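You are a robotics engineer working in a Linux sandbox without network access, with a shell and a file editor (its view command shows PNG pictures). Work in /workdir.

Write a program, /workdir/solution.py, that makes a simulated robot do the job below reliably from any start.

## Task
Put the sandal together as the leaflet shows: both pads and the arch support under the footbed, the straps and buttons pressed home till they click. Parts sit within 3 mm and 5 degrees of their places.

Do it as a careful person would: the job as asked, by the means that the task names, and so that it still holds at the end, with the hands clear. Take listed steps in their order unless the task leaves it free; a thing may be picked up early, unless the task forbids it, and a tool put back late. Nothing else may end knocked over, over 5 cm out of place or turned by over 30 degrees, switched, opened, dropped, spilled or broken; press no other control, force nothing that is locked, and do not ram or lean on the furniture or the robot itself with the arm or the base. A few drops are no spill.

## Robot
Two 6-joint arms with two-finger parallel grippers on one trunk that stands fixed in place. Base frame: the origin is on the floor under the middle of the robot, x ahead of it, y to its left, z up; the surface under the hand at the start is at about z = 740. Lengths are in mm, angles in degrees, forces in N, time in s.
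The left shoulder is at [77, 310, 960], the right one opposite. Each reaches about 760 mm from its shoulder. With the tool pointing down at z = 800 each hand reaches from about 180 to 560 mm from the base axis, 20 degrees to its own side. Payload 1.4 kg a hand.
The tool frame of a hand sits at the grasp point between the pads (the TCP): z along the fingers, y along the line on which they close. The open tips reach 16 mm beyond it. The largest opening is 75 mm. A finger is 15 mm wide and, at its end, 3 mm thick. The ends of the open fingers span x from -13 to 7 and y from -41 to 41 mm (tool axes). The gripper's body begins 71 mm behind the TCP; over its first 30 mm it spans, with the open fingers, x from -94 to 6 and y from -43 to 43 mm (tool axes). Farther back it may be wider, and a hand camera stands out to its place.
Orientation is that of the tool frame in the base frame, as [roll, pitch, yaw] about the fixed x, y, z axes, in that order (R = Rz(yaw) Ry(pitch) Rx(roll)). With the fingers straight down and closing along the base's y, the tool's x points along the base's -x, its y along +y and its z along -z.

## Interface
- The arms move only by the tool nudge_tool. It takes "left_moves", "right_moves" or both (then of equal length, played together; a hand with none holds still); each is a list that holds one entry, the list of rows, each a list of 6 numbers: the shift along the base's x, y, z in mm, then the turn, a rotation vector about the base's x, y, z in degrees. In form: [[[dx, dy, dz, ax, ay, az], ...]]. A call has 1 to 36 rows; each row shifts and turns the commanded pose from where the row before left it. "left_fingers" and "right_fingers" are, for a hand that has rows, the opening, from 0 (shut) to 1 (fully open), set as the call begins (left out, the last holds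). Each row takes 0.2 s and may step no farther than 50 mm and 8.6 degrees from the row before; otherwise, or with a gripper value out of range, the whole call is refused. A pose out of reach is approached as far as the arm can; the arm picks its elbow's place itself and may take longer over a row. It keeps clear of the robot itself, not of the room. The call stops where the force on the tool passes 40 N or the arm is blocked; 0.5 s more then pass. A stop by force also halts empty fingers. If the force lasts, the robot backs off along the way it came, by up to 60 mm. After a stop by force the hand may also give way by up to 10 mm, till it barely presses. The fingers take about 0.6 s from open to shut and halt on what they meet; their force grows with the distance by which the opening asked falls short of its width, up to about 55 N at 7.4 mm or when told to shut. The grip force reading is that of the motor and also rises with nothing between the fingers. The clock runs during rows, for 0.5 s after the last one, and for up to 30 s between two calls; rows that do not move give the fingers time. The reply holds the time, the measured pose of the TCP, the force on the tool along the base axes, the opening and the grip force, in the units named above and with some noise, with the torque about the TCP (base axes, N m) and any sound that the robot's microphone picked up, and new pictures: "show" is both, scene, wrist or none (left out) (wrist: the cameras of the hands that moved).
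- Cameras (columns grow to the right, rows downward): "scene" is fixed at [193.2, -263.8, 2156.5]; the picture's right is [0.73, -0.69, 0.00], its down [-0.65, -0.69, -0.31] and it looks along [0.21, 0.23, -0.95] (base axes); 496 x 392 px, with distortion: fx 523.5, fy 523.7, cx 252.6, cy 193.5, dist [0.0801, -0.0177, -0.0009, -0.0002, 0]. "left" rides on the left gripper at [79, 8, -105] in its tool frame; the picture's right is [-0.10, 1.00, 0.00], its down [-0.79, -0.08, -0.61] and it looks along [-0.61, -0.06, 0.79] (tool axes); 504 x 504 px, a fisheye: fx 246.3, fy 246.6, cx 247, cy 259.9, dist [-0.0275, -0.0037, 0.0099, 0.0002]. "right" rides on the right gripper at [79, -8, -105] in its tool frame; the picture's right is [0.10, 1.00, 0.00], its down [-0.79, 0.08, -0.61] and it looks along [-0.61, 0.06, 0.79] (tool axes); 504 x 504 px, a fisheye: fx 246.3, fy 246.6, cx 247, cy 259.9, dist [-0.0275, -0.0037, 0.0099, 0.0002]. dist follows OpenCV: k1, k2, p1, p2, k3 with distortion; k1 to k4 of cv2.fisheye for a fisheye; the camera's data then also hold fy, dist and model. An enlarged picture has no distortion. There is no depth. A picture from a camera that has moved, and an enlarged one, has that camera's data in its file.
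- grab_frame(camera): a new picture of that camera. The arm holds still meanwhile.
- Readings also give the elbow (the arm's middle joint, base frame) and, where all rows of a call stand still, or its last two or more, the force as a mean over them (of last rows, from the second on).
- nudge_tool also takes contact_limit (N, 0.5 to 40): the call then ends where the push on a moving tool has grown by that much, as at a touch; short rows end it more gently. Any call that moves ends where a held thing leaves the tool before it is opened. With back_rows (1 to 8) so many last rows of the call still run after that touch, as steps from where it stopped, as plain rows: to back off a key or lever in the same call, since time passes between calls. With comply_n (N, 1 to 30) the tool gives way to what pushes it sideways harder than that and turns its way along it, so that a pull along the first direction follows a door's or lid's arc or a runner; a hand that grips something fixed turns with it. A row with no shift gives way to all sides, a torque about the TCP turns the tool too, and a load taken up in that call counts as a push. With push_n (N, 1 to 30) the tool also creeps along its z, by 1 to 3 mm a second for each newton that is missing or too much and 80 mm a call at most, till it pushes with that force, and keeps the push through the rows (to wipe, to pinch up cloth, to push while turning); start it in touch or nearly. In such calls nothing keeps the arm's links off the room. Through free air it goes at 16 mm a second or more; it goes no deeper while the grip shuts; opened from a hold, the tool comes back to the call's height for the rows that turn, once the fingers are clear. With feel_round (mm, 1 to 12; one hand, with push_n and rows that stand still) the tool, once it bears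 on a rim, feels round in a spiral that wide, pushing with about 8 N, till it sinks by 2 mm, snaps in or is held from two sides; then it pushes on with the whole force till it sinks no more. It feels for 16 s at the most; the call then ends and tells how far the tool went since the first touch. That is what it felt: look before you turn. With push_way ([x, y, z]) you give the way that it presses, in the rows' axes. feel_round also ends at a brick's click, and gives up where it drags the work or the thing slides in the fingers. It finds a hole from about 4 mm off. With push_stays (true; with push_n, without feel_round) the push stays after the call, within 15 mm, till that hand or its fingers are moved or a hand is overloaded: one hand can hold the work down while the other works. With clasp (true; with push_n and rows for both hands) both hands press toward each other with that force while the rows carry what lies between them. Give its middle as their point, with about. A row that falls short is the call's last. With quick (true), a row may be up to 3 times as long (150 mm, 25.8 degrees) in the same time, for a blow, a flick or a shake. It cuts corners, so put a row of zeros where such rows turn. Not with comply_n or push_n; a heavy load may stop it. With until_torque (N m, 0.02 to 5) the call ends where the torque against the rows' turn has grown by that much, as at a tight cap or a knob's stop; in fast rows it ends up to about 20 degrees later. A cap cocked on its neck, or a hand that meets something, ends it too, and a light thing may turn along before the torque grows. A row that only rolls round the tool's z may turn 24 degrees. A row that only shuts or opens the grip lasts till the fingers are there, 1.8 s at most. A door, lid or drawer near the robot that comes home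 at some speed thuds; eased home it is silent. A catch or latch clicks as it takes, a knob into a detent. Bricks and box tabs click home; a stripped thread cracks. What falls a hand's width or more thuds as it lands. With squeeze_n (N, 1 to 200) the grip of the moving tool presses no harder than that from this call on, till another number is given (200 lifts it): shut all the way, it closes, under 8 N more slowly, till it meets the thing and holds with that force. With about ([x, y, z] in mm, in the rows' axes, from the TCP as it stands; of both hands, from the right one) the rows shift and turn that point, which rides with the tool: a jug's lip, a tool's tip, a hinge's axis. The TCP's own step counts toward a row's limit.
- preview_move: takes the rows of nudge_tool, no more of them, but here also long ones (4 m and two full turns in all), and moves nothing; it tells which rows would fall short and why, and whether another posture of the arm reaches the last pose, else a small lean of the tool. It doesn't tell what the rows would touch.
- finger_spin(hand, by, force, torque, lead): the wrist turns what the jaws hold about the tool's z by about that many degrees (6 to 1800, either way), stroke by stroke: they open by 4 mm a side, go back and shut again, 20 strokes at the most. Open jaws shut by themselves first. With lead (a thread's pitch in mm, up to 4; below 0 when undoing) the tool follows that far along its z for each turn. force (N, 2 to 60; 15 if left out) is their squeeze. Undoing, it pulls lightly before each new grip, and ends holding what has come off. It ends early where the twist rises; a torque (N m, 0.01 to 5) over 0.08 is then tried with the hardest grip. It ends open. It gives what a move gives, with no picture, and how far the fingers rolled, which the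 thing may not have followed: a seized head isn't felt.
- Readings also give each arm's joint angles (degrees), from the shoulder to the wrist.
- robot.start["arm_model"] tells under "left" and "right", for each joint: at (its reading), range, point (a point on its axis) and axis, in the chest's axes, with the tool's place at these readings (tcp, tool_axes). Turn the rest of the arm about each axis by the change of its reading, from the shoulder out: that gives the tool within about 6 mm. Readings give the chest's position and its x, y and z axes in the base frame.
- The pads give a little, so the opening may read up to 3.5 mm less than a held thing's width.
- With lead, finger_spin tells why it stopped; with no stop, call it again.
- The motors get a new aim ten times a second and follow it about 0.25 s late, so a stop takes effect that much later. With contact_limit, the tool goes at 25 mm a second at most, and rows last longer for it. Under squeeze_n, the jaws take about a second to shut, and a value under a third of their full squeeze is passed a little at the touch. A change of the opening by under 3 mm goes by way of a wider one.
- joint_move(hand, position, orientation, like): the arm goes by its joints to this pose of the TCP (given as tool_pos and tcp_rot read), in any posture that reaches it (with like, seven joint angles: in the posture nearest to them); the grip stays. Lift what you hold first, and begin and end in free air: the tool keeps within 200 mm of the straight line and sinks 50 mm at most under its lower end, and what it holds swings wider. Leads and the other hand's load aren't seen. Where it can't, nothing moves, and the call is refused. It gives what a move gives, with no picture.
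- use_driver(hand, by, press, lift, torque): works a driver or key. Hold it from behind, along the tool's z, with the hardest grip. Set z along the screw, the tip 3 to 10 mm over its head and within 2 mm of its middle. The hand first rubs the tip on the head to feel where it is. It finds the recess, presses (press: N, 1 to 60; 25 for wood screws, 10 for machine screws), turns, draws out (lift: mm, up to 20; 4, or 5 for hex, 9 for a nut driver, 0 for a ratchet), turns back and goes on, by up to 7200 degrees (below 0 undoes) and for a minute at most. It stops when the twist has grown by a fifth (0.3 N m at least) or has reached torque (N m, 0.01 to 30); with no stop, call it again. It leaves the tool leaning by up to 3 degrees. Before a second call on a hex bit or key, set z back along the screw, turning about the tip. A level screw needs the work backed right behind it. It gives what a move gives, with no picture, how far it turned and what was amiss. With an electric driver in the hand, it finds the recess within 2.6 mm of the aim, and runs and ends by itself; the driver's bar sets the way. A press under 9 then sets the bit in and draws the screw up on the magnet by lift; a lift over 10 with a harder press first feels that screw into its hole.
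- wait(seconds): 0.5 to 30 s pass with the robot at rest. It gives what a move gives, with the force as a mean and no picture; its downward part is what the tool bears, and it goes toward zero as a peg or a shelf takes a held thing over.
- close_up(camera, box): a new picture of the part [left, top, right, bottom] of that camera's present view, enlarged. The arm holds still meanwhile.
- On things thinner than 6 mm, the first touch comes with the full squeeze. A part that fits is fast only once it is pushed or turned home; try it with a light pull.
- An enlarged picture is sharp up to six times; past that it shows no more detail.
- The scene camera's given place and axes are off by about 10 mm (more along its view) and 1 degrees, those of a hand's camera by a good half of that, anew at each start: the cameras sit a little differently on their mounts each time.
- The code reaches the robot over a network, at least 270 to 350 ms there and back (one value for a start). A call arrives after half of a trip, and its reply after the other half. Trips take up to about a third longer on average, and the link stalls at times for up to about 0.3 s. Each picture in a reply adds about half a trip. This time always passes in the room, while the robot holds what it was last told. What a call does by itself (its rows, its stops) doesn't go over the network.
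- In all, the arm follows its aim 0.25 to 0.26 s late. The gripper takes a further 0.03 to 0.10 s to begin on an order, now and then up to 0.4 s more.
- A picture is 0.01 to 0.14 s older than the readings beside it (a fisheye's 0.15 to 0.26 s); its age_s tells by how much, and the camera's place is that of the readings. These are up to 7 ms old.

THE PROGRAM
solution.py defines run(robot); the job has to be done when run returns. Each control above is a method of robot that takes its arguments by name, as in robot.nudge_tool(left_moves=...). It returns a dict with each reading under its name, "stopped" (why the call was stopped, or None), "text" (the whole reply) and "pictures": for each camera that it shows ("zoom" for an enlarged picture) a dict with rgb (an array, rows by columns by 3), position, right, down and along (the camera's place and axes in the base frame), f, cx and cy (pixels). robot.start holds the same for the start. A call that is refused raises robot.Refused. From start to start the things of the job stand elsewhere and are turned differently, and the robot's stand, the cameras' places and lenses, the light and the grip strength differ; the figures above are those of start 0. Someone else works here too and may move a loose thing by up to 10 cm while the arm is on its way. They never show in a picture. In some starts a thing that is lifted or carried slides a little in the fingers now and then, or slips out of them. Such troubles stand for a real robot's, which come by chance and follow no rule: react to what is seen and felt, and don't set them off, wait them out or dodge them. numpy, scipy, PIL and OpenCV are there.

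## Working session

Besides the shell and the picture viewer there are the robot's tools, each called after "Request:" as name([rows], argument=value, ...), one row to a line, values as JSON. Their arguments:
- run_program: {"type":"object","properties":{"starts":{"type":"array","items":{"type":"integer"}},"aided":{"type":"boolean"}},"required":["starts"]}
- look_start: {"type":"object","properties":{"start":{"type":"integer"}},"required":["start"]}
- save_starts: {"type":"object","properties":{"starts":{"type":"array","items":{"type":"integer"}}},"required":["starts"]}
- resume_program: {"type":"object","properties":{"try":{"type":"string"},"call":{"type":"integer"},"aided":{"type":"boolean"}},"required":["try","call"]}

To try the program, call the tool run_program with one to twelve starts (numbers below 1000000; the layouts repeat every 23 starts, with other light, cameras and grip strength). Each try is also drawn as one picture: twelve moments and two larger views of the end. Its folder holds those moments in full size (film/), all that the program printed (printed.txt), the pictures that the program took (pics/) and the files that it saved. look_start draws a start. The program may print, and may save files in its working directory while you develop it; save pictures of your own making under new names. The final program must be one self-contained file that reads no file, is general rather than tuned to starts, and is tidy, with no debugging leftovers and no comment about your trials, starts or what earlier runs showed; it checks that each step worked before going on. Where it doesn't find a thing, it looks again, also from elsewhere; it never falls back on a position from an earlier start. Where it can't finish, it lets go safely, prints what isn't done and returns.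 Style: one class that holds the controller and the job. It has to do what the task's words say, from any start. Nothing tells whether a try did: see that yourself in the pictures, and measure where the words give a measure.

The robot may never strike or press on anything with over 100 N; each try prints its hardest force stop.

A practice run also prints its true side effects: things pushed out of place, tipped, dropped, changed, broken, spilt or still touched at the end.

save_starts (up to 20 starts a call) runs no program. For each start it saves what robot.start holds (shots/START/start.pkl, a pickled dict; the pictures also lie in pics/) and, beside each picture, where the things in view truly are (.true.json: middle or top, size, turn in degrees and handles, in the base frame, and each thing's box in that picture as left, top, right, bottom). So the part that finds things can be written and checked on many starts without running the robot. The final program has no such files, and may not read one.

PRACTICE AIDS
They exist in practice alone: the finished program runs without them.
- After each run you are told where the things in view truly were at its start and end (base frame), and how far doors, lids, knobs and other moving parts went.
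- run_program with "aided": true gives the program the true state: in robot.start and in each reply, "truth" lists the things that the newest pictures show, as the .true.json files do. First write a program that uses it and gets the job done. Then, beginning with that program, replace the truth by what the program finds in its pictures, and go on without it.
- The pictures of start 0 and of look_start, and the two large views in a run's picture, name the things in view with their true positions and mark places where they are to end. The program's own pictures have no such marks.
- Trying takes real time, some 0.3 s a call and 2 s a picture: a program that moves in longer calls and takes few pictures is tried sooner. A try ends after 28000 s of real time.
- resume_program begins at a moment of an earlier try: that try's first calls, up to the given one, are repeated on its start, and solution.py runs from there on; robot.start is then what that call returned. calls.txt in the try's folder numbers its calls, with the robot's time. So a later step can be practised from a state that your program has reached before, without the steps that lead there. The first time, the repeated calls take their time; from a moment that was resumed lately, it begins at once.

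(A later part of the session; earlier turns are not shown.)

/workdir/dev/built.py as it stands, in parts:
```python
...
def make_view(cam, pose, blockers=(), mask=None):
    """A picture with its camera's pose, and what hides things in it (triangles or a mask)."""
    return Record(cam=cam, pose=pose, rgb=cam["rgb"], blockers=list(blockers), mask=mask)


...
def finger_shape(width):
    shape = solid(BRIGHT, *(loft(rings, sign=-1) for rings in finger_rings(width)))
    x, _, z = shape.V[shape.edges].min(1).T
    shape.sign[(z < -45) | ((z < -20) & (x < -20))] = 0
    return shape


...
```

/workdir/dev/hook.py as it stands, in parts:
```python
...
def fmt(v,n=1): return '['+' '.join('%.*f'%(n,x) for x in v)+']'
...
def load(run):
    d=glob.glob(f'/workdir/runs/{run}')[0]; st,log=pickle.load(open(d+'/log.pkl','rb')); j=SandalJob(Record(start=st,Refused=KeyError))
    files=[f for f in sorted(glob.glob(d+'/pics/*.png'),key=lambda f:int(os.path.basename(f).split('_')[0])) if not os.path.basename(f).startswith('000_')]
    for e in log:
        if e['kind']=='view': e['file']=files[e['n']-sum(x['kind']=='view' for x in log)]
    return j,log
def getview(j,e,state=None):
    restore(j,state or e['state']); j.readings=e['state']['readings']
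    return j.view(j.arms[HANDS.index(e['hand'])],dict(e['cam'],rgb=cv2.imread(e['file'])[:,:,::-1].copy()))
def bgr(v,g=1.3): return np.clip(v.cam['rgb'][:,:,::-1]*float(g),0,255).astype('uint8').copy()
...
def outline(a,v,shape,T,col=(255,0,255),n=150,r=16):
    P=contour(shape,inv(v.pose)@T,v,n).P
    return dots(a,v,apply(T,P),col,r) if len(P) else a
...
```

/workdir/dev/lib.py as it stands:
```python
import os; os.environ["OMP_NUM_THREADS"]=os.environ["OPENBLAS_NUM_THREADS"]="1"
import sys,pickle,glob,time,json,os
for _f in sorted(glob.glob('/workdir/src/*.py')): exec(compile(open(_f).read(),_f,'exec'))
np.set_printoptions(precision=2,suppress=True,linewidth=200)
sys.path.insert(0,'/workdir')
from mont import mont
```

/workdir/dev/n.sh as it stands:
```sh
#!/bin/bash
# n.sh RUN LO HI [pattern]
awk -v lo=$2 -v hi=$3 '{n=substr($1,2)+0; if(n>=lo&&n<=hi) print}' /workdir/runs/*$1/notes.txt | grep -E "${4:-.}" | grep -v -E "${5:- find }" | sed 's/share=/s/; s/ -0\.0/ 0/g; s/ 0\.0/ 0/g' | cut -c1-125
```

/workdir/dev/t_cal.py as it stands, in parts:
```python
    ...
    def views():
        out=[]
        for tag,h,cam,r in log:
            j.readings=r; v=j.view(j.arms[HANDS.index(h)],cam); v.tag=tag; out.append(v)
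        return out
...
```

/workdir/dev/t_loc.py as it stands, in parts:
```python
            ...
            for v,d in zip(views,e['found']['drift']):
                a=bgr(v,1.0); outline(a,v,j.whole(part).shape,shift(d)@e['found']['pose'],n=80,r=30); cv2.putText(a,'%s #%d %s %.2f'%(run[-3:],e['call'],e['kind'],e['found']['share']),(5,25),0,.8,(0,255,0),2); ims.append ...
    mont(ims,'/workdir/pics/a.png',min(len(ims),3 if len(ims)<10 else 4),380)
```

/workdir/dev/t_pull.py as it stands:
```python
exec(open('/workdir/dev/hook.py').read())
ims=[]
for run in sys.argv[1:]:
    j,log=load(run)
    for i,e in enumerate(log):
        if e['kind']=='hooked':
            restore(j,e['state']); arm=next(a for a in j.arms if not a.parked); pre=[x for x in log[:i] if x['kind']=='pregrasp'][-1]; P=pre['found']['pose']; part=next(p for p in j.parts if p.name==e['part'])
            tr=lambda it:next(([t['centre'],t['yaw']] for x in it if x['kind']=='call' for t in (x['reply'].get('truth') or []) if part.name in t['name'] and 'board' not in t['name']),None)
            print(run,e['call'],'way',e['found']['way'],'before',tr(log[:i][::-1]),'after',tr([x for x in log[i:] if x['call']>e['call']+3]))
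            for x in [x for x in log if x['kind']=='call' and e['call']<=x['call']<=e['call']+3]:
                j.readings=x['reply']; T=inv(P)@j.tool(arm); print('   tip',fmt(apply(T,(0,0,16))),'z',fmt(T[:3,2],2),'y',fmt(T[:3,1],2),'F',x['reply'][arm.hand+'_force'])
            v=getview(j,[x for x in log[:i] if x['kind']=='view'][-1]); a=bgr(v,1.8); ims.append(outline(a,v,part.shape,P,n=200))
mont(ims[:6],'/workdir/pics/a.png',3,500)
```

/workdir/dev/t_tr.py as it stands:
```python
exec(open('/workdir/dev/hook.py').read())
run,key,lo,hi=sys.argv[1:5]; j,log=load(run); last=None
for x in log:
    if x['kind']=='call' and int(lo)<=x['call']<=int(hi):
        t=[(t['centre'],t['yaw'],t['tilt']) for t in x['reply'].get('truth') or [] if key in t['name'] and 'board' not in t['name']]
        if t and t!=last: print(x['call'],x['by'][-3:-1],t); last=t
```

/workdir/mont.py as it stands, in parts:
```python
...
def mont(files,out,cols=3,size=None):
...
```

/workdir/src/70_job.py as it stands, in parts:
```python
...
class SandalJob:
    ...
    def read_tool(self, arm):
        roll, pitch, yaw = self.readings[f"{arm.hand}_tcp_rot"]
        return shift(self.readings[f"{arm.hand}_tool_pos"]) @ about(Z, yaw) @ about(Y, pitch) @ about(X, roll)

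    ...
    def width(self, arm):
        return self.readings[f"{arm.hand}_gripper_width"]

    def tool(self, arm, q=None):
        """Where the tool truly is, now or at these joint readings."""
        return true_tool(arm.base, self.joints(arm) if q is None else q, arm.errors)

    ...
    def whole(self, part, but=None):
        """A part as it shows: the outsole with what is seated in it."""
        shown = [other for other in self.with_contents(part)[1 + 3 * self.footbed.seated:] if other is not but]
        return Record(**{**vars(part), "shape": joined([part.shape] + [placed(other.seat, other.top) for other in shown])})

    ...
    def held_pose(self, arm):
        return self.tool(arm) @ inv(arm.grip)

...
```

```bash
cd /workdir; dev/n.sh 028_start230 40 330 "outs" | head -32; dev/n.sh 028_start230 400 999 "toe" | head -24; echo; dev/n.sh 028_start231 280 999 "inst" | head -24
```

```text
#40 outs survey 
#40 outs work [498 -108 740] cost=105.53 stay=381.43
#60 outs work [498 -108 740] cost=77.53 stay=380.17
#65 outs locate d[2.4 0 -0.8 0 -0.7 0.1] tilt 0 s0.96
#65 outs plan  hand=0 k=0 cost=inf ease=inf skew=8.70
#65 outs pull  cost=8.10
#69 outs pregrasp d[-0.4 6.2 -2.0 -0.5 -0.2 2.2] tilt 1 s0.07
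#104 outs survey 
#104 outs work [498 -108 740] cost=77.32 stay=373.09
#109 outs locate d[2.6 0.6 -2.2 -0.2 -1.2 0] tilt 0 s0.93
#109 outs plan  hand=0 k=76 cost=92.81 ease=14.77 skew=7.25
#109 outs pull  cost=12.84
#113 outs pregrasp d[0.4 -3.5 -1.3 -0.5 1.1 -0.2] tilt 1 s0.78
#116 outs hooked  way=[-95. -30.   0.]
#124 outs locate d[0.5 -0.3 -2.1 9.4 53.1 0.3] tilt 54 s0.14
#159 outs survey 
#159 outs work [498 -108 740] cost=77.39 stay=285.25
#163 outs locate d[2.8 -1.7 -0.9 -0.3 -0.9 -0.1] tilt 0 s0.93
#163 outs plan  hand=0 k=0 cost=inf ease=inf skew=8.70
#163 outs pull  cost=11.36
#166 outs pregrasp d[0.7 -0.7 -0.2 -0.2 0.6 0] tilt 1 s0.89
#169 outs hooked  way=[-69. -13.   0.]
#177 outs locate d[-0.2 0 3.7 -6.2 -57.9 -3.0] tilt 58 s0.18
#212 outs survey 
#212 outs work [498 -108 740] cost=77.35 stay=92.01
#216 outs locate d[2.2 -1.1 -1.6 0 -0.8 -0.1] tilt 0 s0.94
#216 outs plan  hand=0 k=0 cost=inf ease=inf skew=8.70
#216 outs pull  cost=10.21
#219 outs pregrasp d[1.1 -0.6 1.1 0 0.7 0] tilt 1 s0.92
#222 outs hooked  way=[-44.  -8.   0.]
#230 outs locate d[-2.0 -3.2 1.6 -20.7 -87.4 4.8] tilt 90 s0.21
#265 outs survey 
#458 toe  locate d[-1.5 0.1 2.4 -0.4 -1.5 0.1] tilt 179 s0.82
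#458 toe  plan  hand=1 k=593 cost=65.72 ease=1.78 skew=0.00
#461 toe  pregrasp d[0.1 2.1 0.3 0.4 0.6 0.4] tilt 179 s0.87
#465 toe  closed w 5.1 off=[ 0.3  1.1  0.  -0.2  0.2 -0.1] opening=16.45
#467 toe  grip [-0.8 -0.5 0.3 0 -0.2 -0.1] s0.98
#467 toe  place  place=11 goals=1 cost=63.94
#470 toe  grip [-0.1 -0.1 0.1 0 0 -0.2] s0.99
#472 toe  down [4.6 6.7 -5.4 1.6 -0.9 -0.4] F[-7 -10 9]
#479 toe  locate d[6.0 -3.8 0.2 -1.5 1.3 -9.5] tilt 180 s0.84
#479 toe  plan  hand=0 k=658 cost=46.99 ease=0.00 skew=0.00
#482 toe  pregrasp d[-0.3 1.2 -0.8 0.3 0.8 0.1] tilt 179 s0.94
#486 toe  closed w 5.7 off=[-0.3  0.5  0.8 -0.1 -0.1 -0.1] opening=27.79
#488 toe  grip [0.2 -0.3 0.6 1.0 -2.5 0.9] s0.06
#489 toe  place  place=26 goals=0 cost=0.75
#492 toe  grip [0.4 -0.3 0.5 0.6 -2.3 1.4] s0.09
#493 toe  place  place=26 goals=0 cost=0.75
#496 toe  grip [0.5 -0.3 0.7 0.6 -2.8 1.3] s0.09
#497 toe  place  place=26 goals=0 cost=0.75
#500 toe  grip [0.3 -0.4 0.3 0.6 -2.0 1.3] s0.08
#501 toe  place  place=26 goals=0 cost=0.75
#504 toe  grip [0.4 -0.3 0.5 0.6 -2.4 1.3] s0.08
#505 toe  place  place=26 goals=0 cost=0.75
#508 toe  grip [0.4 -0.3 0.5 0.6 -2.4 1.3] s0.09
#509 toe  place  place=26 goals=0 cost=0.75

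#301 inst locate d[4.0 -2.0 0.7 0.6 0.1 0.1] tilt 90 s0.93
#301 inst plan  hand=1 k=725 cost=14.00 ease=0.00 skew=0.00
#304 inst pregrasp d[0.5 2.6 0.6 -0.6 0.2 0.2] tilt 90 s0.78
#308 inst closed w 8.4 off=[-0.   0.1  0.9  0.1  0.1  0. ] opening=32.21
#310 inst grip [0.8 -2.8 0.5 -7.9 -8.1 -8.5] s0.86
#310 inst place  place=4 goals=1 cost=14.96
#313 inst grip [-0.0 0 0 0.3 -0.2 -0.2] s0.83
#315 inst down [-0.7 -0.3 1.8 -0.1 0.4 -0.1] F[2 -2 -1]
#321 inst locate d[4.0 -3.7 -1.2 -0.1 -0.4 -57.5] tilt 0 s0.12
#372 inst locate d[-0.0 0 -1.5 -0.5 -1.1 -0.6] tilt 90 s0.95
#372 inst plan  hand=0 k=725 cost=14.00 ease=0.00 skew=0.00
#376 inst pregrasp d[2.8 2.3 0.4 0.2 0.3 0.2] tilt 90 s0.78
#380 inst closed w 9.6 off=[-0.4  0.   0.5 -0.1 -0.1 -0. ] opening=32.21
#382 inst grip [-0.6 0 -1.3 1.6 1.1 -3.1] s0.15
#383 inst place  place=12 goals=0 cost=0.00
#386 inst grip [4.6 0.2 -2.9 -2.9 -1.3 -0.9] s0.16
#387 inst place  place=12 goals=0 cost=0.00
#390 inst grip [4.7 0.1 -2.8 -2.8 -1.2 -1.0] s0.17
#391 inst place  place=12 goals=0 cost=0.00
#394 inst grip [2.2 0.1 0.7 -2.1 -2.0 -0.3] s0.13
#395 inst place  place=12 goals=0 cost=0.00
#398 inst grip [2.8 0 0.1 -2.0 -1.9 -0.3] s0.12
#399 inst place  place=12 goals=0 cost=0.00
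#402 inst grip [-0.4 -0.2 -0.5 -0.8 0.9 -0.5] s0.05
```

```bash
cd /workdir && cat > dev/t_g.py <<'E'
# t_g.py run:call ... : the last view at or before call, with the fitted outline of the last note at that call
exec(open('/workdir/dev/hook.py').read())
ims=[]
for spec in sys.argv[1:]:
    run,calls=spec.split(':'); j,log=load(run)
    for c in calls.split(','):
        back=c.count('-'); c=int(c.strip('-'))
        n=[x for x in log if x['kind'] in('grip','locate','pregrasp','aim','check') and x['call']<=c][-1]
        e=[x for x in log if x['kind']=='view' and x['call']<=c][-1-back]; v=getview(j,e,n['state']); a=bgr(v,1.6); part=next(p for p in j.parts if p.name==n['part']); f=n['found']
        if n['kind']=='grip': outline(a,v,j.whole(part).shape,j.tool(v.arm)@f['pose']@inv(v.arm.grip),r=22)
        elif n['kind']=='aim': outline(a,v,j.whole(j.outsole).shape,f['pose'],n=300,r=20); outline(a,v,part.shape,j.held_pose(v.arm),(0,255,255),n=60,r=18)
        elif n['kind']!='check': outline(a,v,j.whole(part).shape,f['pose'],r=22)
        cv2.putText(a,'%s #%d %s %.2f'%(run[-3:],e['call'],n['kind'],f['share']),(5,25),0,.8,(0,255,0),2); ims.append(a)
mont(ims,'/workdir/pics/a.png',min(len(ims),3 if len(ims)<7 else 4),400)
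E
python dev/t_g.py 028_start230:69,482,488 028_start231:304,310,313,376,382; python dev/t_pull.py 028_start230 028_start242 | cut -c1-130; cp pics/a.png pics/b.png;  python dev/t_g.py 028_start230:69,482,488 028_start231:304,310,313,376,382
```

```text
028_start230 116 way [-95. -30.   0.] before [[569.0, 9.0, 749.0], -92.0] after [[524.0, 3.0, 749.0], -99.0]
   tip [6.2 -12.7 13.4] z [-0.26 0.45 -0.86] y [-0.87 -0.50 -0.00] F [-10.9, -5.8, 12.6]
   tip [5.7 -12.7 15.1] z [-0.26 0.45 -0.86] y [-0.87 -0.50 -0.00] F [5.4, 3.4, 6.0]
   tip [35.6 -92.4 19.9] z [-0.27 0.53 -0.80] y [-0.88 -0.48 -0.03] F [8.2, 1.5, 1.1]
   tip [33.1 -86.0 21.2] z [-0.26 0.54 -0.80] y [-0.87 -0.48 -0.04] F [0.6, -0.4, 3.5]
028_start230 169 way [-69. -13.   0.] before [[524.0, 3.0, 749.0], -99.0] after [[475.0, -1.0, 749.0], -98.0]
   tip [3.8 -9.8 8.5] z [-0.17 0.30 -0.94] y [-0.87 -0.50 0.00] F [-5.9, -4.1, 1.8]
   tip [2.6 -10.0 8.4] z [-0.18 0.30 -0.94] y [-0.87 -0.50 0.00] F [7.8, 5.6, 2.6]
   tip [19.1 -62.9 11.8] z [-0.21 0.38 -0.90] y [-0.87 -0.49 -0.01] F [9.0, 2.7, -0.2]
   tip [18.2 -55.4 11.0] z [-0.20 0.38 -0.90] y [-0.87 -0.49 -0.01] F [-3.3, -2.5, 3.6]
028_start230 222 way [-44.  -8.   0.] before [[475.0, -1.0, 749.0], -98.0] after [[457.0, -2.0, 749.0], -98.0]
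   tip [2.5 -6.1 7.7] z [-0.00 0.24 -0.97] y [-1.00 -0.00 0.00] F [-1.1, 0.8, 2.5]
   tip [2.5 -5.9 5.5] z [0.00 0.23 -0.97] y [-1.00 -0.01 -0.01] F [-9.0, -6.5, 6.7]
   tip [7.0 -32.4 7.1] z [-0.04 0.33 -0.94] y [-1.00 0.00 0.04] F [9.1, 3.0, 1.8]
   tip [8.8 -27.5 6.0] z [-0.02 0.31 -0.95] y [-1.00 -0.00 0.02] F [-9.4, -6.3, 6.2]
028_start242 52 way [-100.   -2.    0.] before [[630.0, -1.0, 749.0], 92.0] after [[593.0, -5.0, 749.0], 88.0]
   tip [2.7 -7.9 10.5] z [0.35 -0.60 -0.72] y [0.87 0.50 0.00] F [-11.6, -5.2, 2.7]
   tip [3.3 -9.5 9.3] z [0.35 -0.60 -0.72] y [0.87 0.50 0.00] F [-8.9, -4.6, 7.4]
   tip [3.3 93.9 7.3] z [0.34 -0.61 -0.71] y [0.87 0.49 -0.00] F [7.1, 3.7, -4.5]
   tip [0.0 82.8 8.1] z [0.33 -0.62 -0.71] y [0.87 0.49 -0.01] F [-7.2, -2.9, 3.1]
028_start242 107 way [-45.   2.   0.] before [[593.0, -5.0, 749.0], 88.0] after [[573.0, -3.0, 749.0], 86.0]
   tip [2.7 -7.2 9.5] z [0.30 -0.53 -0.79] y [0.86 0.50 -0.00] F [-12.3, -5.7, 3.5]
   tip [3.3 -6.8 8.0] z [0.30 -0.52 -0.80] y [0.86 0.50 -0.00] F [-12.4, -7.2, 10.6]
   tip [6.8 29.3 16.2] z [0.31 -0.59 -0.75] y [0.87 0.49 -0.03] F [9.2, 2.6, -0.1]
   tip [4.6 22.4 15.7] z [0.30 -0.59 -0.75] y [0.87 0.48 -0.03] F [-10.3, -6.1, 6.4]
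```

View /workdir/pics/a.png

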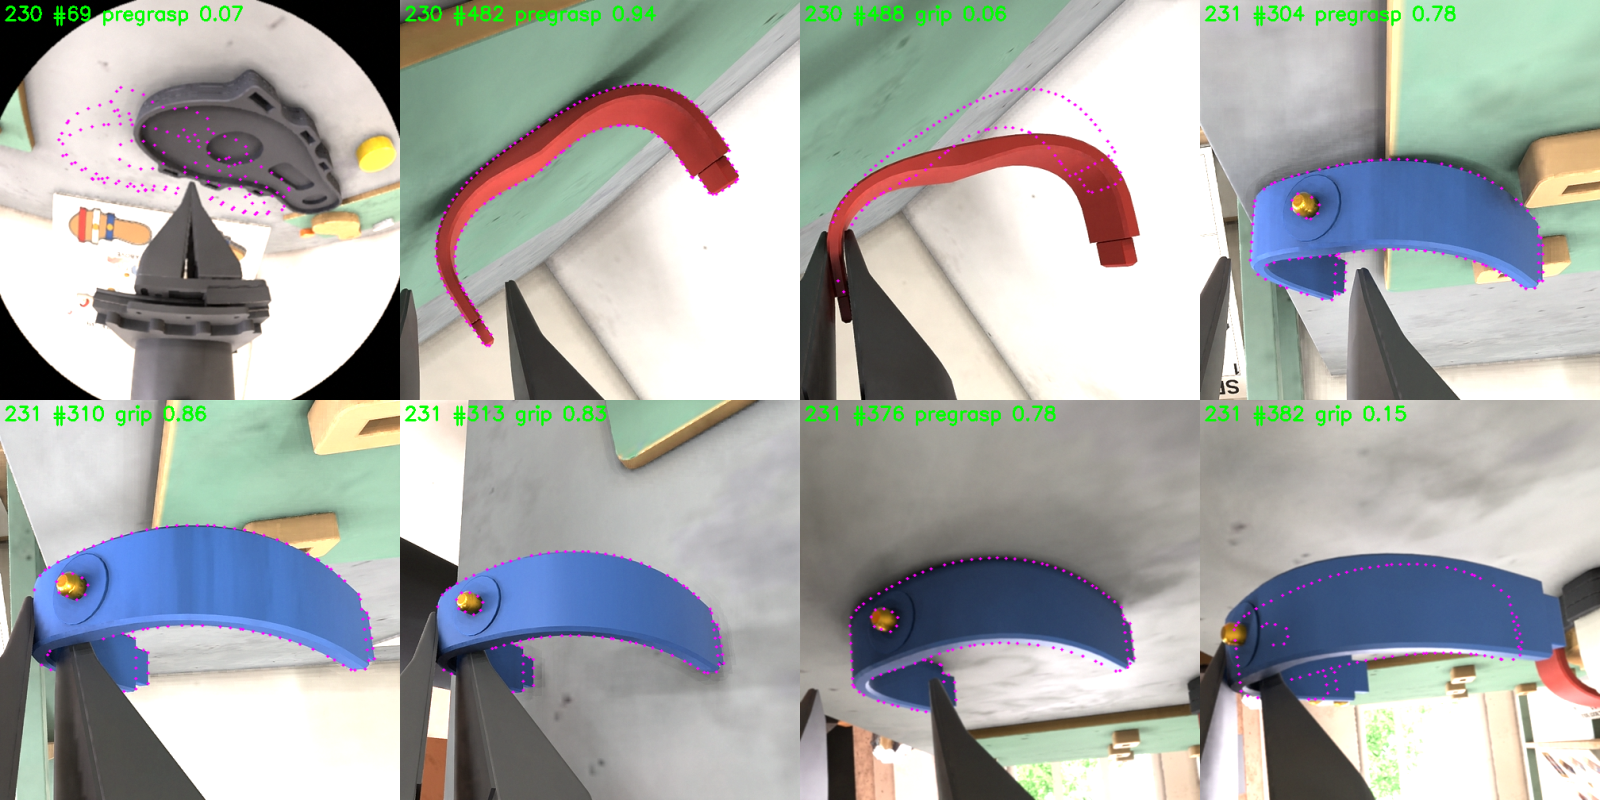

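```bash
cd /workdir && cat > dev/t_mv.py <<'E'
# t_mv.py run key lo hi : tool motion and truth of a thing
exec(open('/workdir/dev/hook.py').read())
run,key,lo,hi=sys.argv[1:5]; j,log=load(run)
for x in log:
    if x['kind']=='call' and int(lo)<=x['call']<=int(hi):
        r=x['reply']; h=x['args'].get('camera') or ('left' if 'left_moves' in x['args'] else 'right'); j.readings=r; T=j.read_tool(j.arms[HANDS.index(h)])
        t=[(fmt(t['centre'],0),t['yaw'],t['tilt']) for t in r.get('truth') or [] if key in t['name'] and 'board' not in t['name']]
        print(x['call'],x['by'][-3] if x['by'][-2] in('drive','view') else x['by'][-2],h[0],fmt(T[:3,3]),'z',fmt(T[:3,2],1),'y',fmt(T[:3,1],1),'w%.0f'%r[h+'_gripper_width'],'F',fmt(r[h+'_force'],0),*t[:2])
E
python dev/t_mv.py 028_start231 inst 312 318; dev/n.sh 028_start232 150 420 "toe" | head; python dev/t_tr.py 028_start232 toe 0 999 | cut -c1-120 | head -12
```

```text
312 close_in r [287.4 -136.4 830.5] z [-0.5 0.8 -0.4] y [0.6 0.0 -0.8] w8 F [-3 -0 4] ('[314 -129 801]', 91.0, 0)
#278 toe  locate d[1.9 -0.8 1.6 -0.9 -1.1 0.2] tilt 0 s0.86
#278 toe  plan  hand=1 k=360 cost=12.32 ease=6.67 skew=9.40
#281 toe  pregrasp d[-1.1 -0.8 -1.3 0 0 0] tilt 0 s0.83
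#285 toe  closed w 7.1 off=[ 1.9  0.4 -1.6  0.1  0.  -0.1] opening=31.79
#334 toe  locate d[-0.3 -2.0 4.7 0.6 1.3 -1.1] tilt 101 s0.92
#334 toe  plan  hand=1 k=645 cost=32.27 ease=0.15 skew=0.00
#337 toe  pregrasp d[1.0 5.0 -0.9 -0.2 0.1 0.2] tilt 100 s0.77
#341 toe  closed w 7.8 off=[ 1.   0.8  1.1  0.1 -0.2 -0.1] opening=23.38
#343 toe  grip [-0.9 -1.7 1.1 -3.3 -0.4 -3.9] s0.91
#343 toe  place  place=63 goals=1 cost=32.59
1 ['follow_route', 'drive'] [([683.0, -422.0, 766.0], 136.0, 0)]
285 ['grasp', 'set_fingers'] [([674.0, -409.0, 774.0], 149.0, 57)]
286 ['withdraw', 'set_fingers'] [([677.0, -406.0, 756.0], -36.0, 100)]
341 ['grasp', 'set_fingers'] [([674.0, -401.0, 756.0], -34.0, 100)]
342 ['glide', 'drive'] [([676.0, -401.0, 788.0], -34.0, 100)]
343 ['lift', 'look_at'] [([675.0, -401.0, 787.0], -34.0, 100)]
344 ['follow_route', 'drive'] [([453.0, 54.0, 791.0], -73.0, 90)]
345 ['close_in', 'drive'] [([454.0, 51.0, 781.0], -84.0, 90)]
346 ['set_down', 'look_at'] [([455.0, 51.0, 782.0], -102.0, 90)]
347 ['close_in', 'drive'] [([455.0, 52.0, 769.0], -141.0, 90)]
348 ['set_down', 'press'] [([455.0, 53.0, 761.0], 154.0, 89)]
349 ['withdraw', 'set_fingers'] [([455.0, 53.0, 760.0], -129.0, 90)]Traceback (most recent call last):
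  File "/workdir/dev/t_mv.py", line 6, in <module>
    r=x['reply']; h=x['args'].get('camera') or ('left' if 'left_moves' in x['args'] else 'right'); j.readings=r; T=j.read_tool(j.arms[HANDS.index(h)])
                                                                                                                   ~~~~~~~~~~~^^^^^^^^^^^^^^^^^^^^^^^^
  File "/workdir/src/70_job.py", line 43, in read_tool
    roll, pitch, yaw = self.readings[f"{arm.hand}_tcp_rot"]
                       ~~~~~~~~~~~~~^^^^^^^^^^^^^^^^^^^^^^^
KeyError: 'right_tcp_rot'
```

```bash
cd /workdir && sed -i "s/    if x\['kind'\]=='call' and int(lo)/    if x['kind']=='call' and 'left_tcp_rot' in x['reply'] and int(lo)/" dev/t_mv.py; python dev/t_mv.py 028_start231 inst 312 318; dev/n.sh 028_start232 344 460 "toe" | head -12; python dev/t_mv.py 028_start232 toe 349 375 | cut -c1-150; python dev/t_g.py 028_start232:281,343,346,356,359
```

```text
312 close_in r [287.4 -136.4 830.5] z [-0.5 0.8 -0.4] y [0.6 0.0 -0.8] w8 F [-3 -0 4] ('[314 -129 801]', 91.0, 0)
314 close_in r [286.9 -137.5 821.6] z [-0.5 0.8 -0.4] y [0.6 0.0 -0.8] w8 F [-0 -1 -0] ('[314 -131 792]', 91.0, 0)
315 press r [287.3 -137.1 814.0] z [-0.5 0.8 -0.4] y [0.6 0.0 -0.8] w8 F [2 -2 -1] ('[314 -131 785]', 90.0, 0)
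316 set_fingers r [287.3 -136.9 814.1] z [-0.5 0.8 -0.4] y [0.6 0.0 -0.8] w18 F [-0 -2 -1] ('[314 -131 783]', 91.0, 1)
317 glide r [305.0 -165.9 826.7] z [-0.5 0.8 -0.4] y [0.6 0.0 -0.8] w18 F [-5 3 4] ('[321 -165 791]', 131.0, 23)
318 follow_route r [321.7 -133.2 882.3] z [0.0 0.0 -1.0] y [0.8 0.6 0.0] w75 F [2 1 -2] ('[309 -157 751]', -64.0, 90)
#346 toe  grip [0.2 -0.1 -0.3 0.1 0 0.2] s0.84
#348 toe  down [0.4 -1.7 -1.5 -0.8 -0.8 -0.1] F[-3 -3 9]
#355 toe  locate d[0.3 -3.5 0.7 0.7 1.2 0.3] tilt 90 s0.94
#355 toe  plan  hand=1 k=699 cost=18.16 ease=0.00 skew=0.00
#359 toe  pregrasp d[-6.0 2.8 -2.4 -0.3 0 -0.3] tilt 90 s0.79
#363 toe  closed w 6.3 off=[-1.8  1.8  0.4  0.1  0.1  0.3] opening=20.87
#365 toe  grip [-2.7 -0.8 0.9 -5.0 0.2 -4.0] s0.83
#365 toe  place  place=52 goals=1 cost=28.19
#368 toe  grip [0.0 -0.1 -0.3 -0.1 -0.1 0.1] s0.86
#370 toe  down [2.7 -1.1 -2.8 0.5 -1.8 -0.7] F[-2 -4 11]
#377 toe  locate d[2.7 -5.5 3.5 -0.6 1.8 6.8] tilt 0 s0.01
#424 toe  locate d[2.7 -1.1 -3.7 -1.2 -0.4 -0.5] tilt 179 s0.84
349 set_fingers r [411.8 39.6 769.0] z [0.6 -0.3 -0.7] y [0.6 0.8 0.1] w18 F [-0 -0 5] ('[455 53 760]', -129.0, 90)
350 glide r [389.5 53.2 789.8] z [0.6 -0.3 -0.7] y [0.6 0.8 0.1] w18 F [1 1 -4] ('[455 53 760]', -68.0, 90)
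351 follow_route r [423.9 56.5 857.1] z [0.2 0.2 -0.9] y [-0.7 -0.6 -0.3] w75 F [-4 -4 1] ('[455 53 760]', -68.0, 90)
353 follow_route r [247.8 -297.6 1014.8] z [0.1 0.0 -1.0] y [-0.0 1.0 0.0] w75 F [2 -0 1] ('[455 53 760]', -68.0, 90)
354 follow_route l [440.3 60.7 844.6] z [0.2 -0.1 -1.0] y [1.0 0.0 0.2] w75 F [-2 1 2] ('[455 53 760]', -68.0, 90)
356 follow_route l [229.5 307.4 1011.6] z [-0.0 0.0 -1.0] y [-0.1 1.0 0.0] w75 F [4 -0 2] ('[455 53 760]', -68.0, 90)
357 follow_route r [459.9 34.3 808.4] z [0.5 0.5 -0.7] y [-0.7 0.7 0.0] w20 F [-1 0 4] ('[455 53 760]', -68.0, 90)
358 close_in r [463.5 34.5 804.1] z [0.5 0.5 -0.7] y [-0.7 0.7 0.0] w20 F [-4 -4 3] ('[455 53 760]', -68.0, 90)
360 close_in r [468.1 46.6 793.9] z [0.5 0.5 -0.7] y [-0.7 0.7 0.0] w20 F [-5 -5 4] ('[455 53 760]', -68.0, 90)
361 close_in r [465.6 45.8 793.6] z [0.5 0.5 -0.7] y [-0.7 0.7 0.0] w20 F [-5 -5 3] ('[455 53 760]', -68.0, 90)
362 glide r [477.3 56.1 781.8] z [0.5 0.5 -0.7] y [-0.7 0.7 0.0] w20 F [-5 -5 3] ('[455 53 760]', -68.0, 90)
363 set_fingers r [477.8 56.1 781.3] z [0.5 0.5 -0.7] y [-0.7 0.7 0.0] w6 F [-4 -4 4] ('[454 51 760]', -56.0, 91)
364 glide r [481.1 55.2 818.9] z [0.5 0.5 -0.7] y [-0.7 0.7 0.0] w6 F [0 -0 -5] ('[456 52 796]', -68.0, 91)
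366 follow_route r [444.1 81.9 839.4] z [1.0 0.3 -0.0] y [-0.0 -0.0 -1.0] w6 F [-2 -4 5] ('[455 58 803]', 152.0, 1)
367 close_in r [443.4 80.9 831.4] z [1.0 0.3 -0.0] y [-0.0 -0.0 -1.0] w6 F [-2 -4 6] ('[455 56 796]', 152.0, 1)
369 close_in r [445.4 79.3 822.2] z [1.0 0.3 -0.0] y [-0.0 -0.0 -1.0] w6 F [-1 -3 6] ('[457 55 786]', 152.0, 0)
370 press r [446.1 78.1 811.0] z [1.0 0.3 0.0] y [0.0 -0.0 -1.0] w6 F [-2 -4 11] ('[457 55 776]', 151.0, 2)
371 set_fingers r [445.0 77.8 806.2] z [1.0 0.3 0.0] y [0.0 0.0 -1.0] w17 F [-1 -1 4] ('[458 54 775]', 151.0, 0)
372 glide r [416.0 77.5 806.2] z [0.9 0.3 0.0] y [-0.0 0.0 -1.0] w17 F [2 4 -4] ('[444 55 775]', 151.0, 25)
373 follow_route r [426.7 48.9 869.0] z [0.2 0.2 -1.0] y [-0.7 -0.6 -0.3] w75 F [-7 -7 0] ('[407 117 775]', -31.0, 179)
375 follow_route r [253.4 -296.4 1011.1] z [0.1 0.0 -1.0] y [-0.0 1.0 0.0] w75 F [1 1 1] ('[407 117 775]', -31.0, 179)
```

View /workdir/pics/a.png

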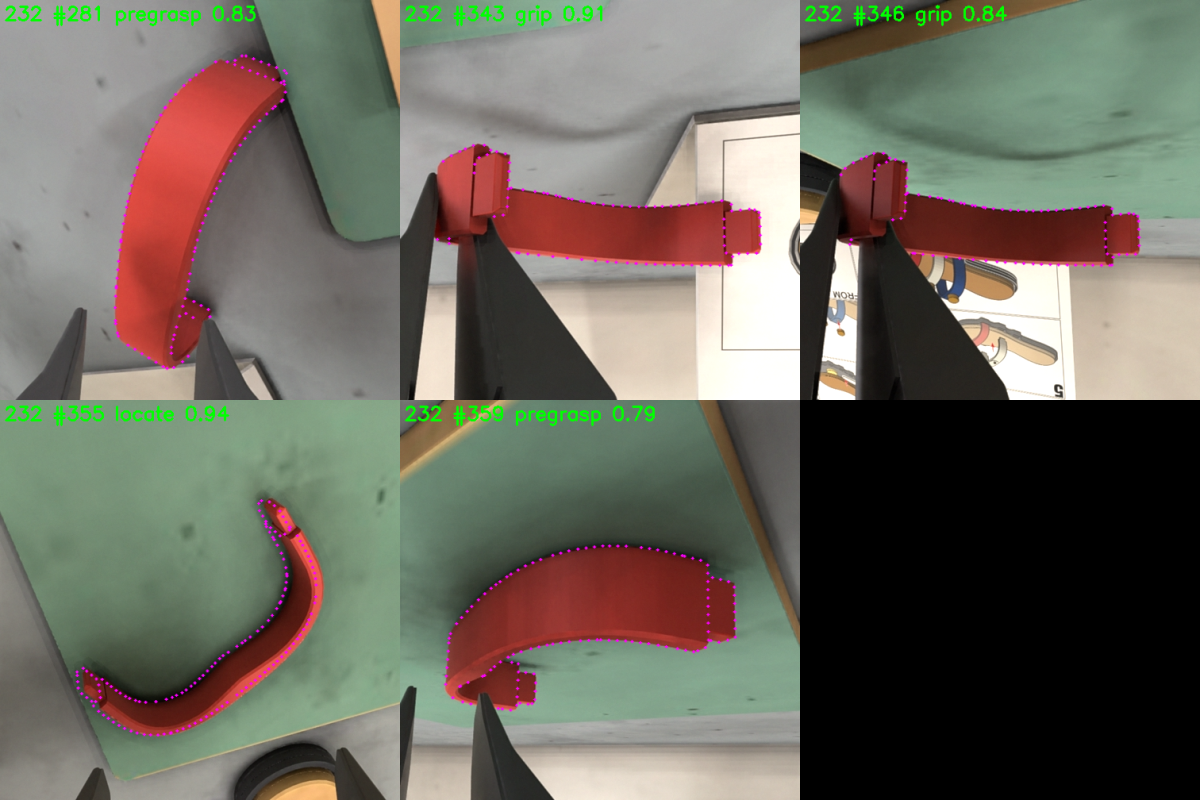

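```bash
cd /workdir && dev/n.sh 028_start232 420 470 "toe|thud|#.*  " | head -14; python dev/t_mv.py 028_start232 toe 424 445 | cut -c1-150; echo; dev/n.sh 028_start234 40 330 | cut -c1-110| head -70
```

```text
#424 toe  locate d[2.7 -1.1 -3.7 -1.2 -0.4 -0.5] tilt 179 s0.84
#424 toe  plan  hand=1 k=541 cost=32.39 ease=0.00 skew=0.00
#428 toe  pregrasp d[-1.7 0.4 -0.1 0.3 0.1 -0.3] tilt 179 s0.82
#432 toe  closed w 5.0 off=[ 1.2 -0.1 -1.6 -0.1  0.1  0.3] opening=16.04
#434 toe  grip [0.4 0.4 0.2 -0.3 -0.1 0] s0.86
#434 toe  place  place=5 goals=1 cost=33.25
#437 toe  grip [-0.1 0.3 0.2 0.1 -0.2 0.2] s0.79
#439 toe  down [3.6 -0.8 -1.4 0 -2.2 -1.0] F[2 1 3]
#445 toe  locate d[-0.9 -1.0 0.5 0.1 2.2 0.3] tilt 90 s0.94
#445 toe  plan  hand=1 k=699 cost=18.10 ease=0.00 skew=0.00
#448 toe  pregrasp d[-0.9 -1.9 0.1 -0.2 0.1 -0.4] tilt 90 s0.84
#452 toe  closed w 6.4 off=[-0.1 -1.1 -0.   0.   0.1 -0.2] opening=20.87
#454 toe  grip [0.3 -1.0 -0.3 -5.1 -0.1 -3.6] s0.78
#454 toe  place  place=52 goals=1 cost=30.47
425 follow_route l [231.0 309.2 1013.2] z [-0.0 0.0 -1.0] y [-0.1 1.0 0.0] w75 F [4 -0 3] ('[407 117 775]', -31.0, 179)
426 follow_route r [338.7 100.9 814.4] z [0.6 -0.2 -0.7] y [-0.5 -0.8 -0.2] w16 F [-1 1 3] ('[407 117 775]', -31.0, 179)
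427 close_in r [343.2 98.7 810.9] z [0.6 -0.2 -0.7] y [-0.5 -0.8 -0.2] w16 F [-0 1 2] ('[407 117 775]', -31.0, 179)
429 close_in r [350.4 92.1 801.4] z [0.6 -0.2 -0.7] y [-0.5 -0.8 -0.2] w16 F [-0 1 3] ('[407 117 775]', -31.0, 179)
430 close_in r [352.7 94.6 802.8] z [0.6 -0.2 -0.7] y [-0.5 -0.8 -0.2] w16 F [-3 -10 2] ('[407 117 775]', -31.0, 179)
431 glide r [365.2 86.9 789.5] z [0.6 -0.2 -0.7] y [-0.5 -0.8 -0.2] w16 F [-0 0 2] ('[407 117 775]', -31.0, 179)
432 set_fingers r [366.0 87.1 789.2] z [0.7 -0.2 -0.7] y [-0.5 -0.8 -0.2] w5 F [1 3 1] ('[408 117 776]', -31.0, 179)
433 glide r [368.4 88.4 826.1] z [0.7 -0.2 -0.7] y [-0.5 -0.8 -0.2] w5 F [-2 -3 -0] ('[411 119 811]', -31.0, 179)
435 follow_route r [359.0 -48.2 792.1] z [0.7 -0.0 -0.7] y [0.1 1.0 0.1] w5 F [-2 -2 3] ('[377 -111 777]', -66.0, 90)
436 close_in r [360.3 -46.5 783.3] z [0.7 -0.0 -0.7] y [0.1 1.0 0.1] w5 F [2 0 3] ('[380 -111 769]', 133.0, 90)
438 close_in r [360.7 -46.0 776.3] z [0.7 -0.0 -0.7] y [0.1 1.0 0.1] w5 F [0 0 4] ('[381 -110 762]', 51.0, 90)
439 press r [366.2 -46.2 765.1] z [0.7 -0.0 -0.7] y [0.1 1.0 0.1] w5 F [2 1 3] ('[385 -110 752]', 0.0, 87)
440 set_fingers r [364.2 -45.3 763.8] z [0.7 -0.0 -0.7] y [0.1 1.0 0.1] w15 F [0 0 3] ('[385 -110 751]', -179.0, 90)
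441 glide r [333.8 -41.2 786.7] z [0.7 0.0 -0.7] y [0.1 1.0 0.1] w15 F [4 2 -4] ('[385 -110 751]', -179.0, 90)
442 follow_route r [389.3 -104.3 846.6] z [0.0 0.0 -1.0] y [0.5 0.9 0.1] w75 F [0 -1 4] ('[385 -110 751]', -179.0, 90)
444 follow_route r [377.1 -89.7 849.0] z [0.0 0.1 -1.0] y [-0.9 -0.5 -0.1] w75 F [-3 -2 -2] ('[385 -110 751]', -179.0, 90)

#40 outs survey 
#40 outs work [354 -108 740] cost=36.88 stay=65.25
#44 outs locate d[3.1 1.7 -0.4 -0.1 -1.1 0.2] tilt 0 s0.96
#44 outs plan  hand=1 k=211 cost=39.34 ease=2.47 skew=2.47
#47 outs pregrasp d[0.1 -2.1 0.5 0.1 0.5 -0.5] tilt 0 s0.85
#51 outs closed w 67.8 off=[ 0.2 -1.   0.1  0.   0.3 -0.1] opening=75.00
#53 outs grip [-0.6 -0.4 -1.1 0.5 -0.2 -0.2] s0.89
#53 outs place  place=0 goals=60 cost=36.88
#56 outs grip [-0.0 -0.1 0 0 0.2 0.1] s0.83
#58 outs down [-0.3 -1.7 -0.3 -0.1 0 0] F[1 0 9]
#64 outs locate d[-0.8 1.1 0.3 0 -0.2 0.2] tilt 0 s0.86
#68 heel locate d[3.7 2.0 -1.8 0.8 -3.5 -1.8] tilt 0 s0.98
#68 heel plan  hand=0 k=5 cost=0.00 ease=0.00 skew=0.00
#72 heel pregrasp d[-2.5 -6.0 -1.9 0.5 -0.2 -0.5] tilt 0 s0.97
#76 heel closed w 13.0 off=[ 3.5 -2.9  1.4 -0.8 -0.8  0.6] opening=43.96
#112 outs survey 
#112 outs work [354 -108 740] cost=36.90 stay=37.07
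#116 outs locate d[2.8 1.0 -2.5 0.2 -1.3 -0.2] tilt 0 s0.84
#120 heel locate d[1.8 2.8 -2.0 -104.6 11.0 108.4] tilt 90 s0.96
#120 heel plan  hand=0 k=12 cost=22.19 ease=0.00 skew=0.00
#124 heel pregrasp d[6.5 -0.9 -4.5 -0.2 -1.1 -0.7] tilt 91 s0.83
#128 heel closed w 32.6 off=[-1.7 -0.1  2.4  0.7 -0.4 -0.3] opening=43.98
#130 heel grip [-0.1 3.0 6.9 -8.9 -8.6 0.8] s0.82
#130 heel place  place=91 goals=1 cost=22.19
#133 heel grip [0.6 0.2 0.1 0.1 -1.0 1.8] s0.87
#135 heel down [-2.8 -0.5 -7.4 -0.2 0.4 0.2] F[-1 2 13]
#141 heel locate d[-4.8 3.8 -1.3 0.2 -0.3 -3.3] tilt 90 s0.99
#141 heel plan  hand=0 k=0 cost=9.05 ease=0.06 skew=0.00
#144 heel pregrasp d[3.6 4.9 -3.6 1.1 0.7 -0.6] tilt 89 s0.89
#148 heel closed w 32.2 off=[ 0.5  0.2 -0.4  0.1 -0.4  0.2] opening=43.96
#150 heel grip [0.3 3.2 0 -9.8 -2.1 -1.6] s0.92
#150 heel place  place=91 goals=1 cost=22.19
#153 heel grip [-0.2 0 0.2 0.1 0.7 0] s0.85
#155 heel down [3.9 -3.1 -2.0 -1.2 -0.8 0] F[-2 3 3]
#161 heel locate d[-7.3 -0.8 0.3 -5.4 14.0 -7.3] tilt 90 s0.98
#161 heel plan  hand=0 k=0 cost=10.46 ease=0.34 skew=0.00
#164 heel pregrasp d[7.8 1.2 -3.3 2.7 1.1 3.2] tilt 87 s0.91
#168 heel closed w 32.6 off=[-2.1 -0.6 -0.7  0.3  0.4 -0.6] opening=43.96
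#170 heel grip [3.2 3.1 0.5 -7.8 -2.9 1.7] s0.84
#170 heel place  place=91 goals=1 cost=22.19
#173 heel grip [0.1 0.1 -0.1 0.1 -0.3 -0.2] s0.83
#175 heel down [2.2 -2.5 -3.7 -1.2 -0.5 -0.4] F[-0 2 1]
#181 heel locate d[-3.0 -3.0 -1.6 1.3 0.6 -2.1] tilt 90 s1.00
#181 heel plan  hand=0 k=0 cost=10.95 ease=0.95 skew=0.00
#184 heel pregrasp d[3.4 3.9 -5.1 2.2 1.0 -0.5] tilt 87 s0.86
#188 heel closed w 33.5 off=[-4.3 -0.2 -5.2  0.1  1.8  0.3] opening=43.96
#190 heel grip [0.2 2.4 0.8 -9.8 -2.8 1.0] s0.93
#190 heel place  place=91 goals=1 cost=22.19
#193 heel grip [-0.2 -0.2 0.3 -1.6 -0.1 -1.2] s0.91
#195 heel down [0.7 -0.2 -2.6 -0.4 0.3 0.3] F[2 1 -3]
#201 heel locate d[-4.0 -2.4 -0.9 -15.2 25.3 2.4] tilt 90 s0.99
#201 heel plan  hand=0 k=0 cost=13.30 ease=2.14 skew=0.00
#204 heel pregrasp d[3.4 4.3 -5.1 2.6 1.5 -0.1] tilt 87 s0.95
#208 heel closed w 32.5 off=[-4.3 -1.3 -4.4  0.4  1.7 -0.2] opening=43.96
#210 heel grip [-3.5 2.8 0.8 -10.2 4.0 3.7] s0.82
#210 heel place  place=86 goals=1 cost=16.12
#213 heel grip [0.0 -0.1 0.1 -0.3 -0.1 -0.1] s0.86
#215 heel down [0.0 -4.1 0 -2.1 -0.4 -0.1] F[-2 1 8]
#251 outs survey 
#251 outs work [378 -36 740] cost=35.32 stay=36.93
#255 outs locate d[2.4 0.9 -2.6 0 -1.1 -0.1] tilt 0 s0.84
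#260 heel locate d[4.0 -1.4 3.1 4.7 1.5 -0.8] tilt 0 s1.00
#260 heel plan  hand=0 k=5 cost=0.01 ease=0.00 skew=0.00
#263 heel pregrasp d[4.1 -0.1 -0.8 -0.2 0.5 0.2] tilt 1 s0.99
#267 heel closed w 32.7 off=[-0.1  0.6 -0.2 -0.1  0.4  0.2] opening=43.96
#269 heel grip [-0.1 4.4 0.3 -2.4 -0.2 0.8] s0.80
#269 heel place  place=0 goals=1 cost=0.00
#273 heel grip [0.2 0.3 -0.1 1.0 -1.2 -1.2] s0.76
#273 heel aim [8.2 -9.3 -2.5 1.4 0.7 -0.1] s0.85
#276 heel grip [0.2 0.1 1.3 0.2 -3.3 -0.4] s0.69
```

```bash
cd /workdir && cat > dev/t_mt.py <<'E'
exec(open('/workdir/dev/hook.py').read())
ims=[]
for run in sys.argv[1:]:
    j,log=load(run); nom=[a.mount for a in j.arms]; sur=[e for e in log if e['kind']=='survey'][0]
    vs=[e for e in log if e['kind']=='view'][:20]
    for h in 0,1:
        own=vs[h*10+5:h*10+10]; views=[getview(j,e,sur['state']) for e in own]; arm=j.arms[h]
        sh=[fit(finger_shape(v.width),np.eye(4),[make_view(v.cam,arm.mount)],(0.7,),(.001,.001)).share for v in views]
        print(run[-3:],arm.hand,fmt(gap(arm.mount,nom[h])),fmt(sh,2))
        for v in views[2:]:
            w=make_view(v.cam,arm.mount); ims.append(outline(bgr(v,2),w,finger_shape(v.width),np.eye(4),n=120,r=16))
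mont(ims[:6],'/workdir/pics/a.png',3,500)
E
python dev/t_mt.py 028_start234 028_start230 028_start231 028_start232 028_start239 028_start240 028_start242 028_start250
```

```text
234 left [2.2 -5.8 1.5 0.4 0.3 -0.8] [0.16 0.18 0.20 0.14 0.15]
234 right [5.7 -0.5 1.0 0.2 0.3 0.2] [0.98 0.90 0.68 0.40 0.51]
230 left [1.4 0.7 -4.3 -0.4 0.0 -0.7] [0.97 0.95 0.96 0.75 0.77]
230 right [0.4 3.0 -2.6 -0.2 -0.3 -0.2] [1.00 0.98 0.99 0.70 0.69]
231 left [-7.6 3.4 0.5 -0.2 -0.2 -0.7] [0.96 0.85 0.97 0.54 0.54]
231 right [-0.6 -0.5 3.9 0.4 0.2 0.5] [0.99 0.85 0.92 0.56 0.44]
232 left [11.4 -4.2 1.9 -0.0 -0.0 0.0] [1.00 0.94 0.99 0.69 0.46]
232 right [1.7 -0.7 2.4 0.6 0.3 0.0] [0.97 0.90 1.00 0.75 0.43]
239 left [1.4 2.8 -0.5 -0.2 -0.1 -0.4] [0.98 0.84 0.91 0.65 0.72]
239 right [2.0 -3.3 -5.0 0.2 -0.0 0.1] [0.98 0.91 0.88 0.65 0.49]
240 left [-3.8 0.8 9.4 -0.1 0.3 -0.1] [0.96 0.96 0.89 0.57 0.63]
240 right [6.3 -2.9 -7.4 0.3 0.4 -0.0] [0.97 0.99 0.96 0.49 0.27]
242 left [5.0 -7.2 -0.3 0.0 -0.2 0.0] [1.00 0.96 0.99 0.67 0.47]
242 right [3.4 -2.5 -9.7 0.1 -0.1 0.2] [0.99 0.92 0.94 0.66 0.92]
250 left [3.8 0.1 -1.8 0.1 0.1 -0.8] [0.98 0.94 1.00 0.68 0.49]
250 right [2.9 -0.9 -1.2 0.2 0.1 0.2] [0.96 0.93 0.84 0.64 0.42]
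```

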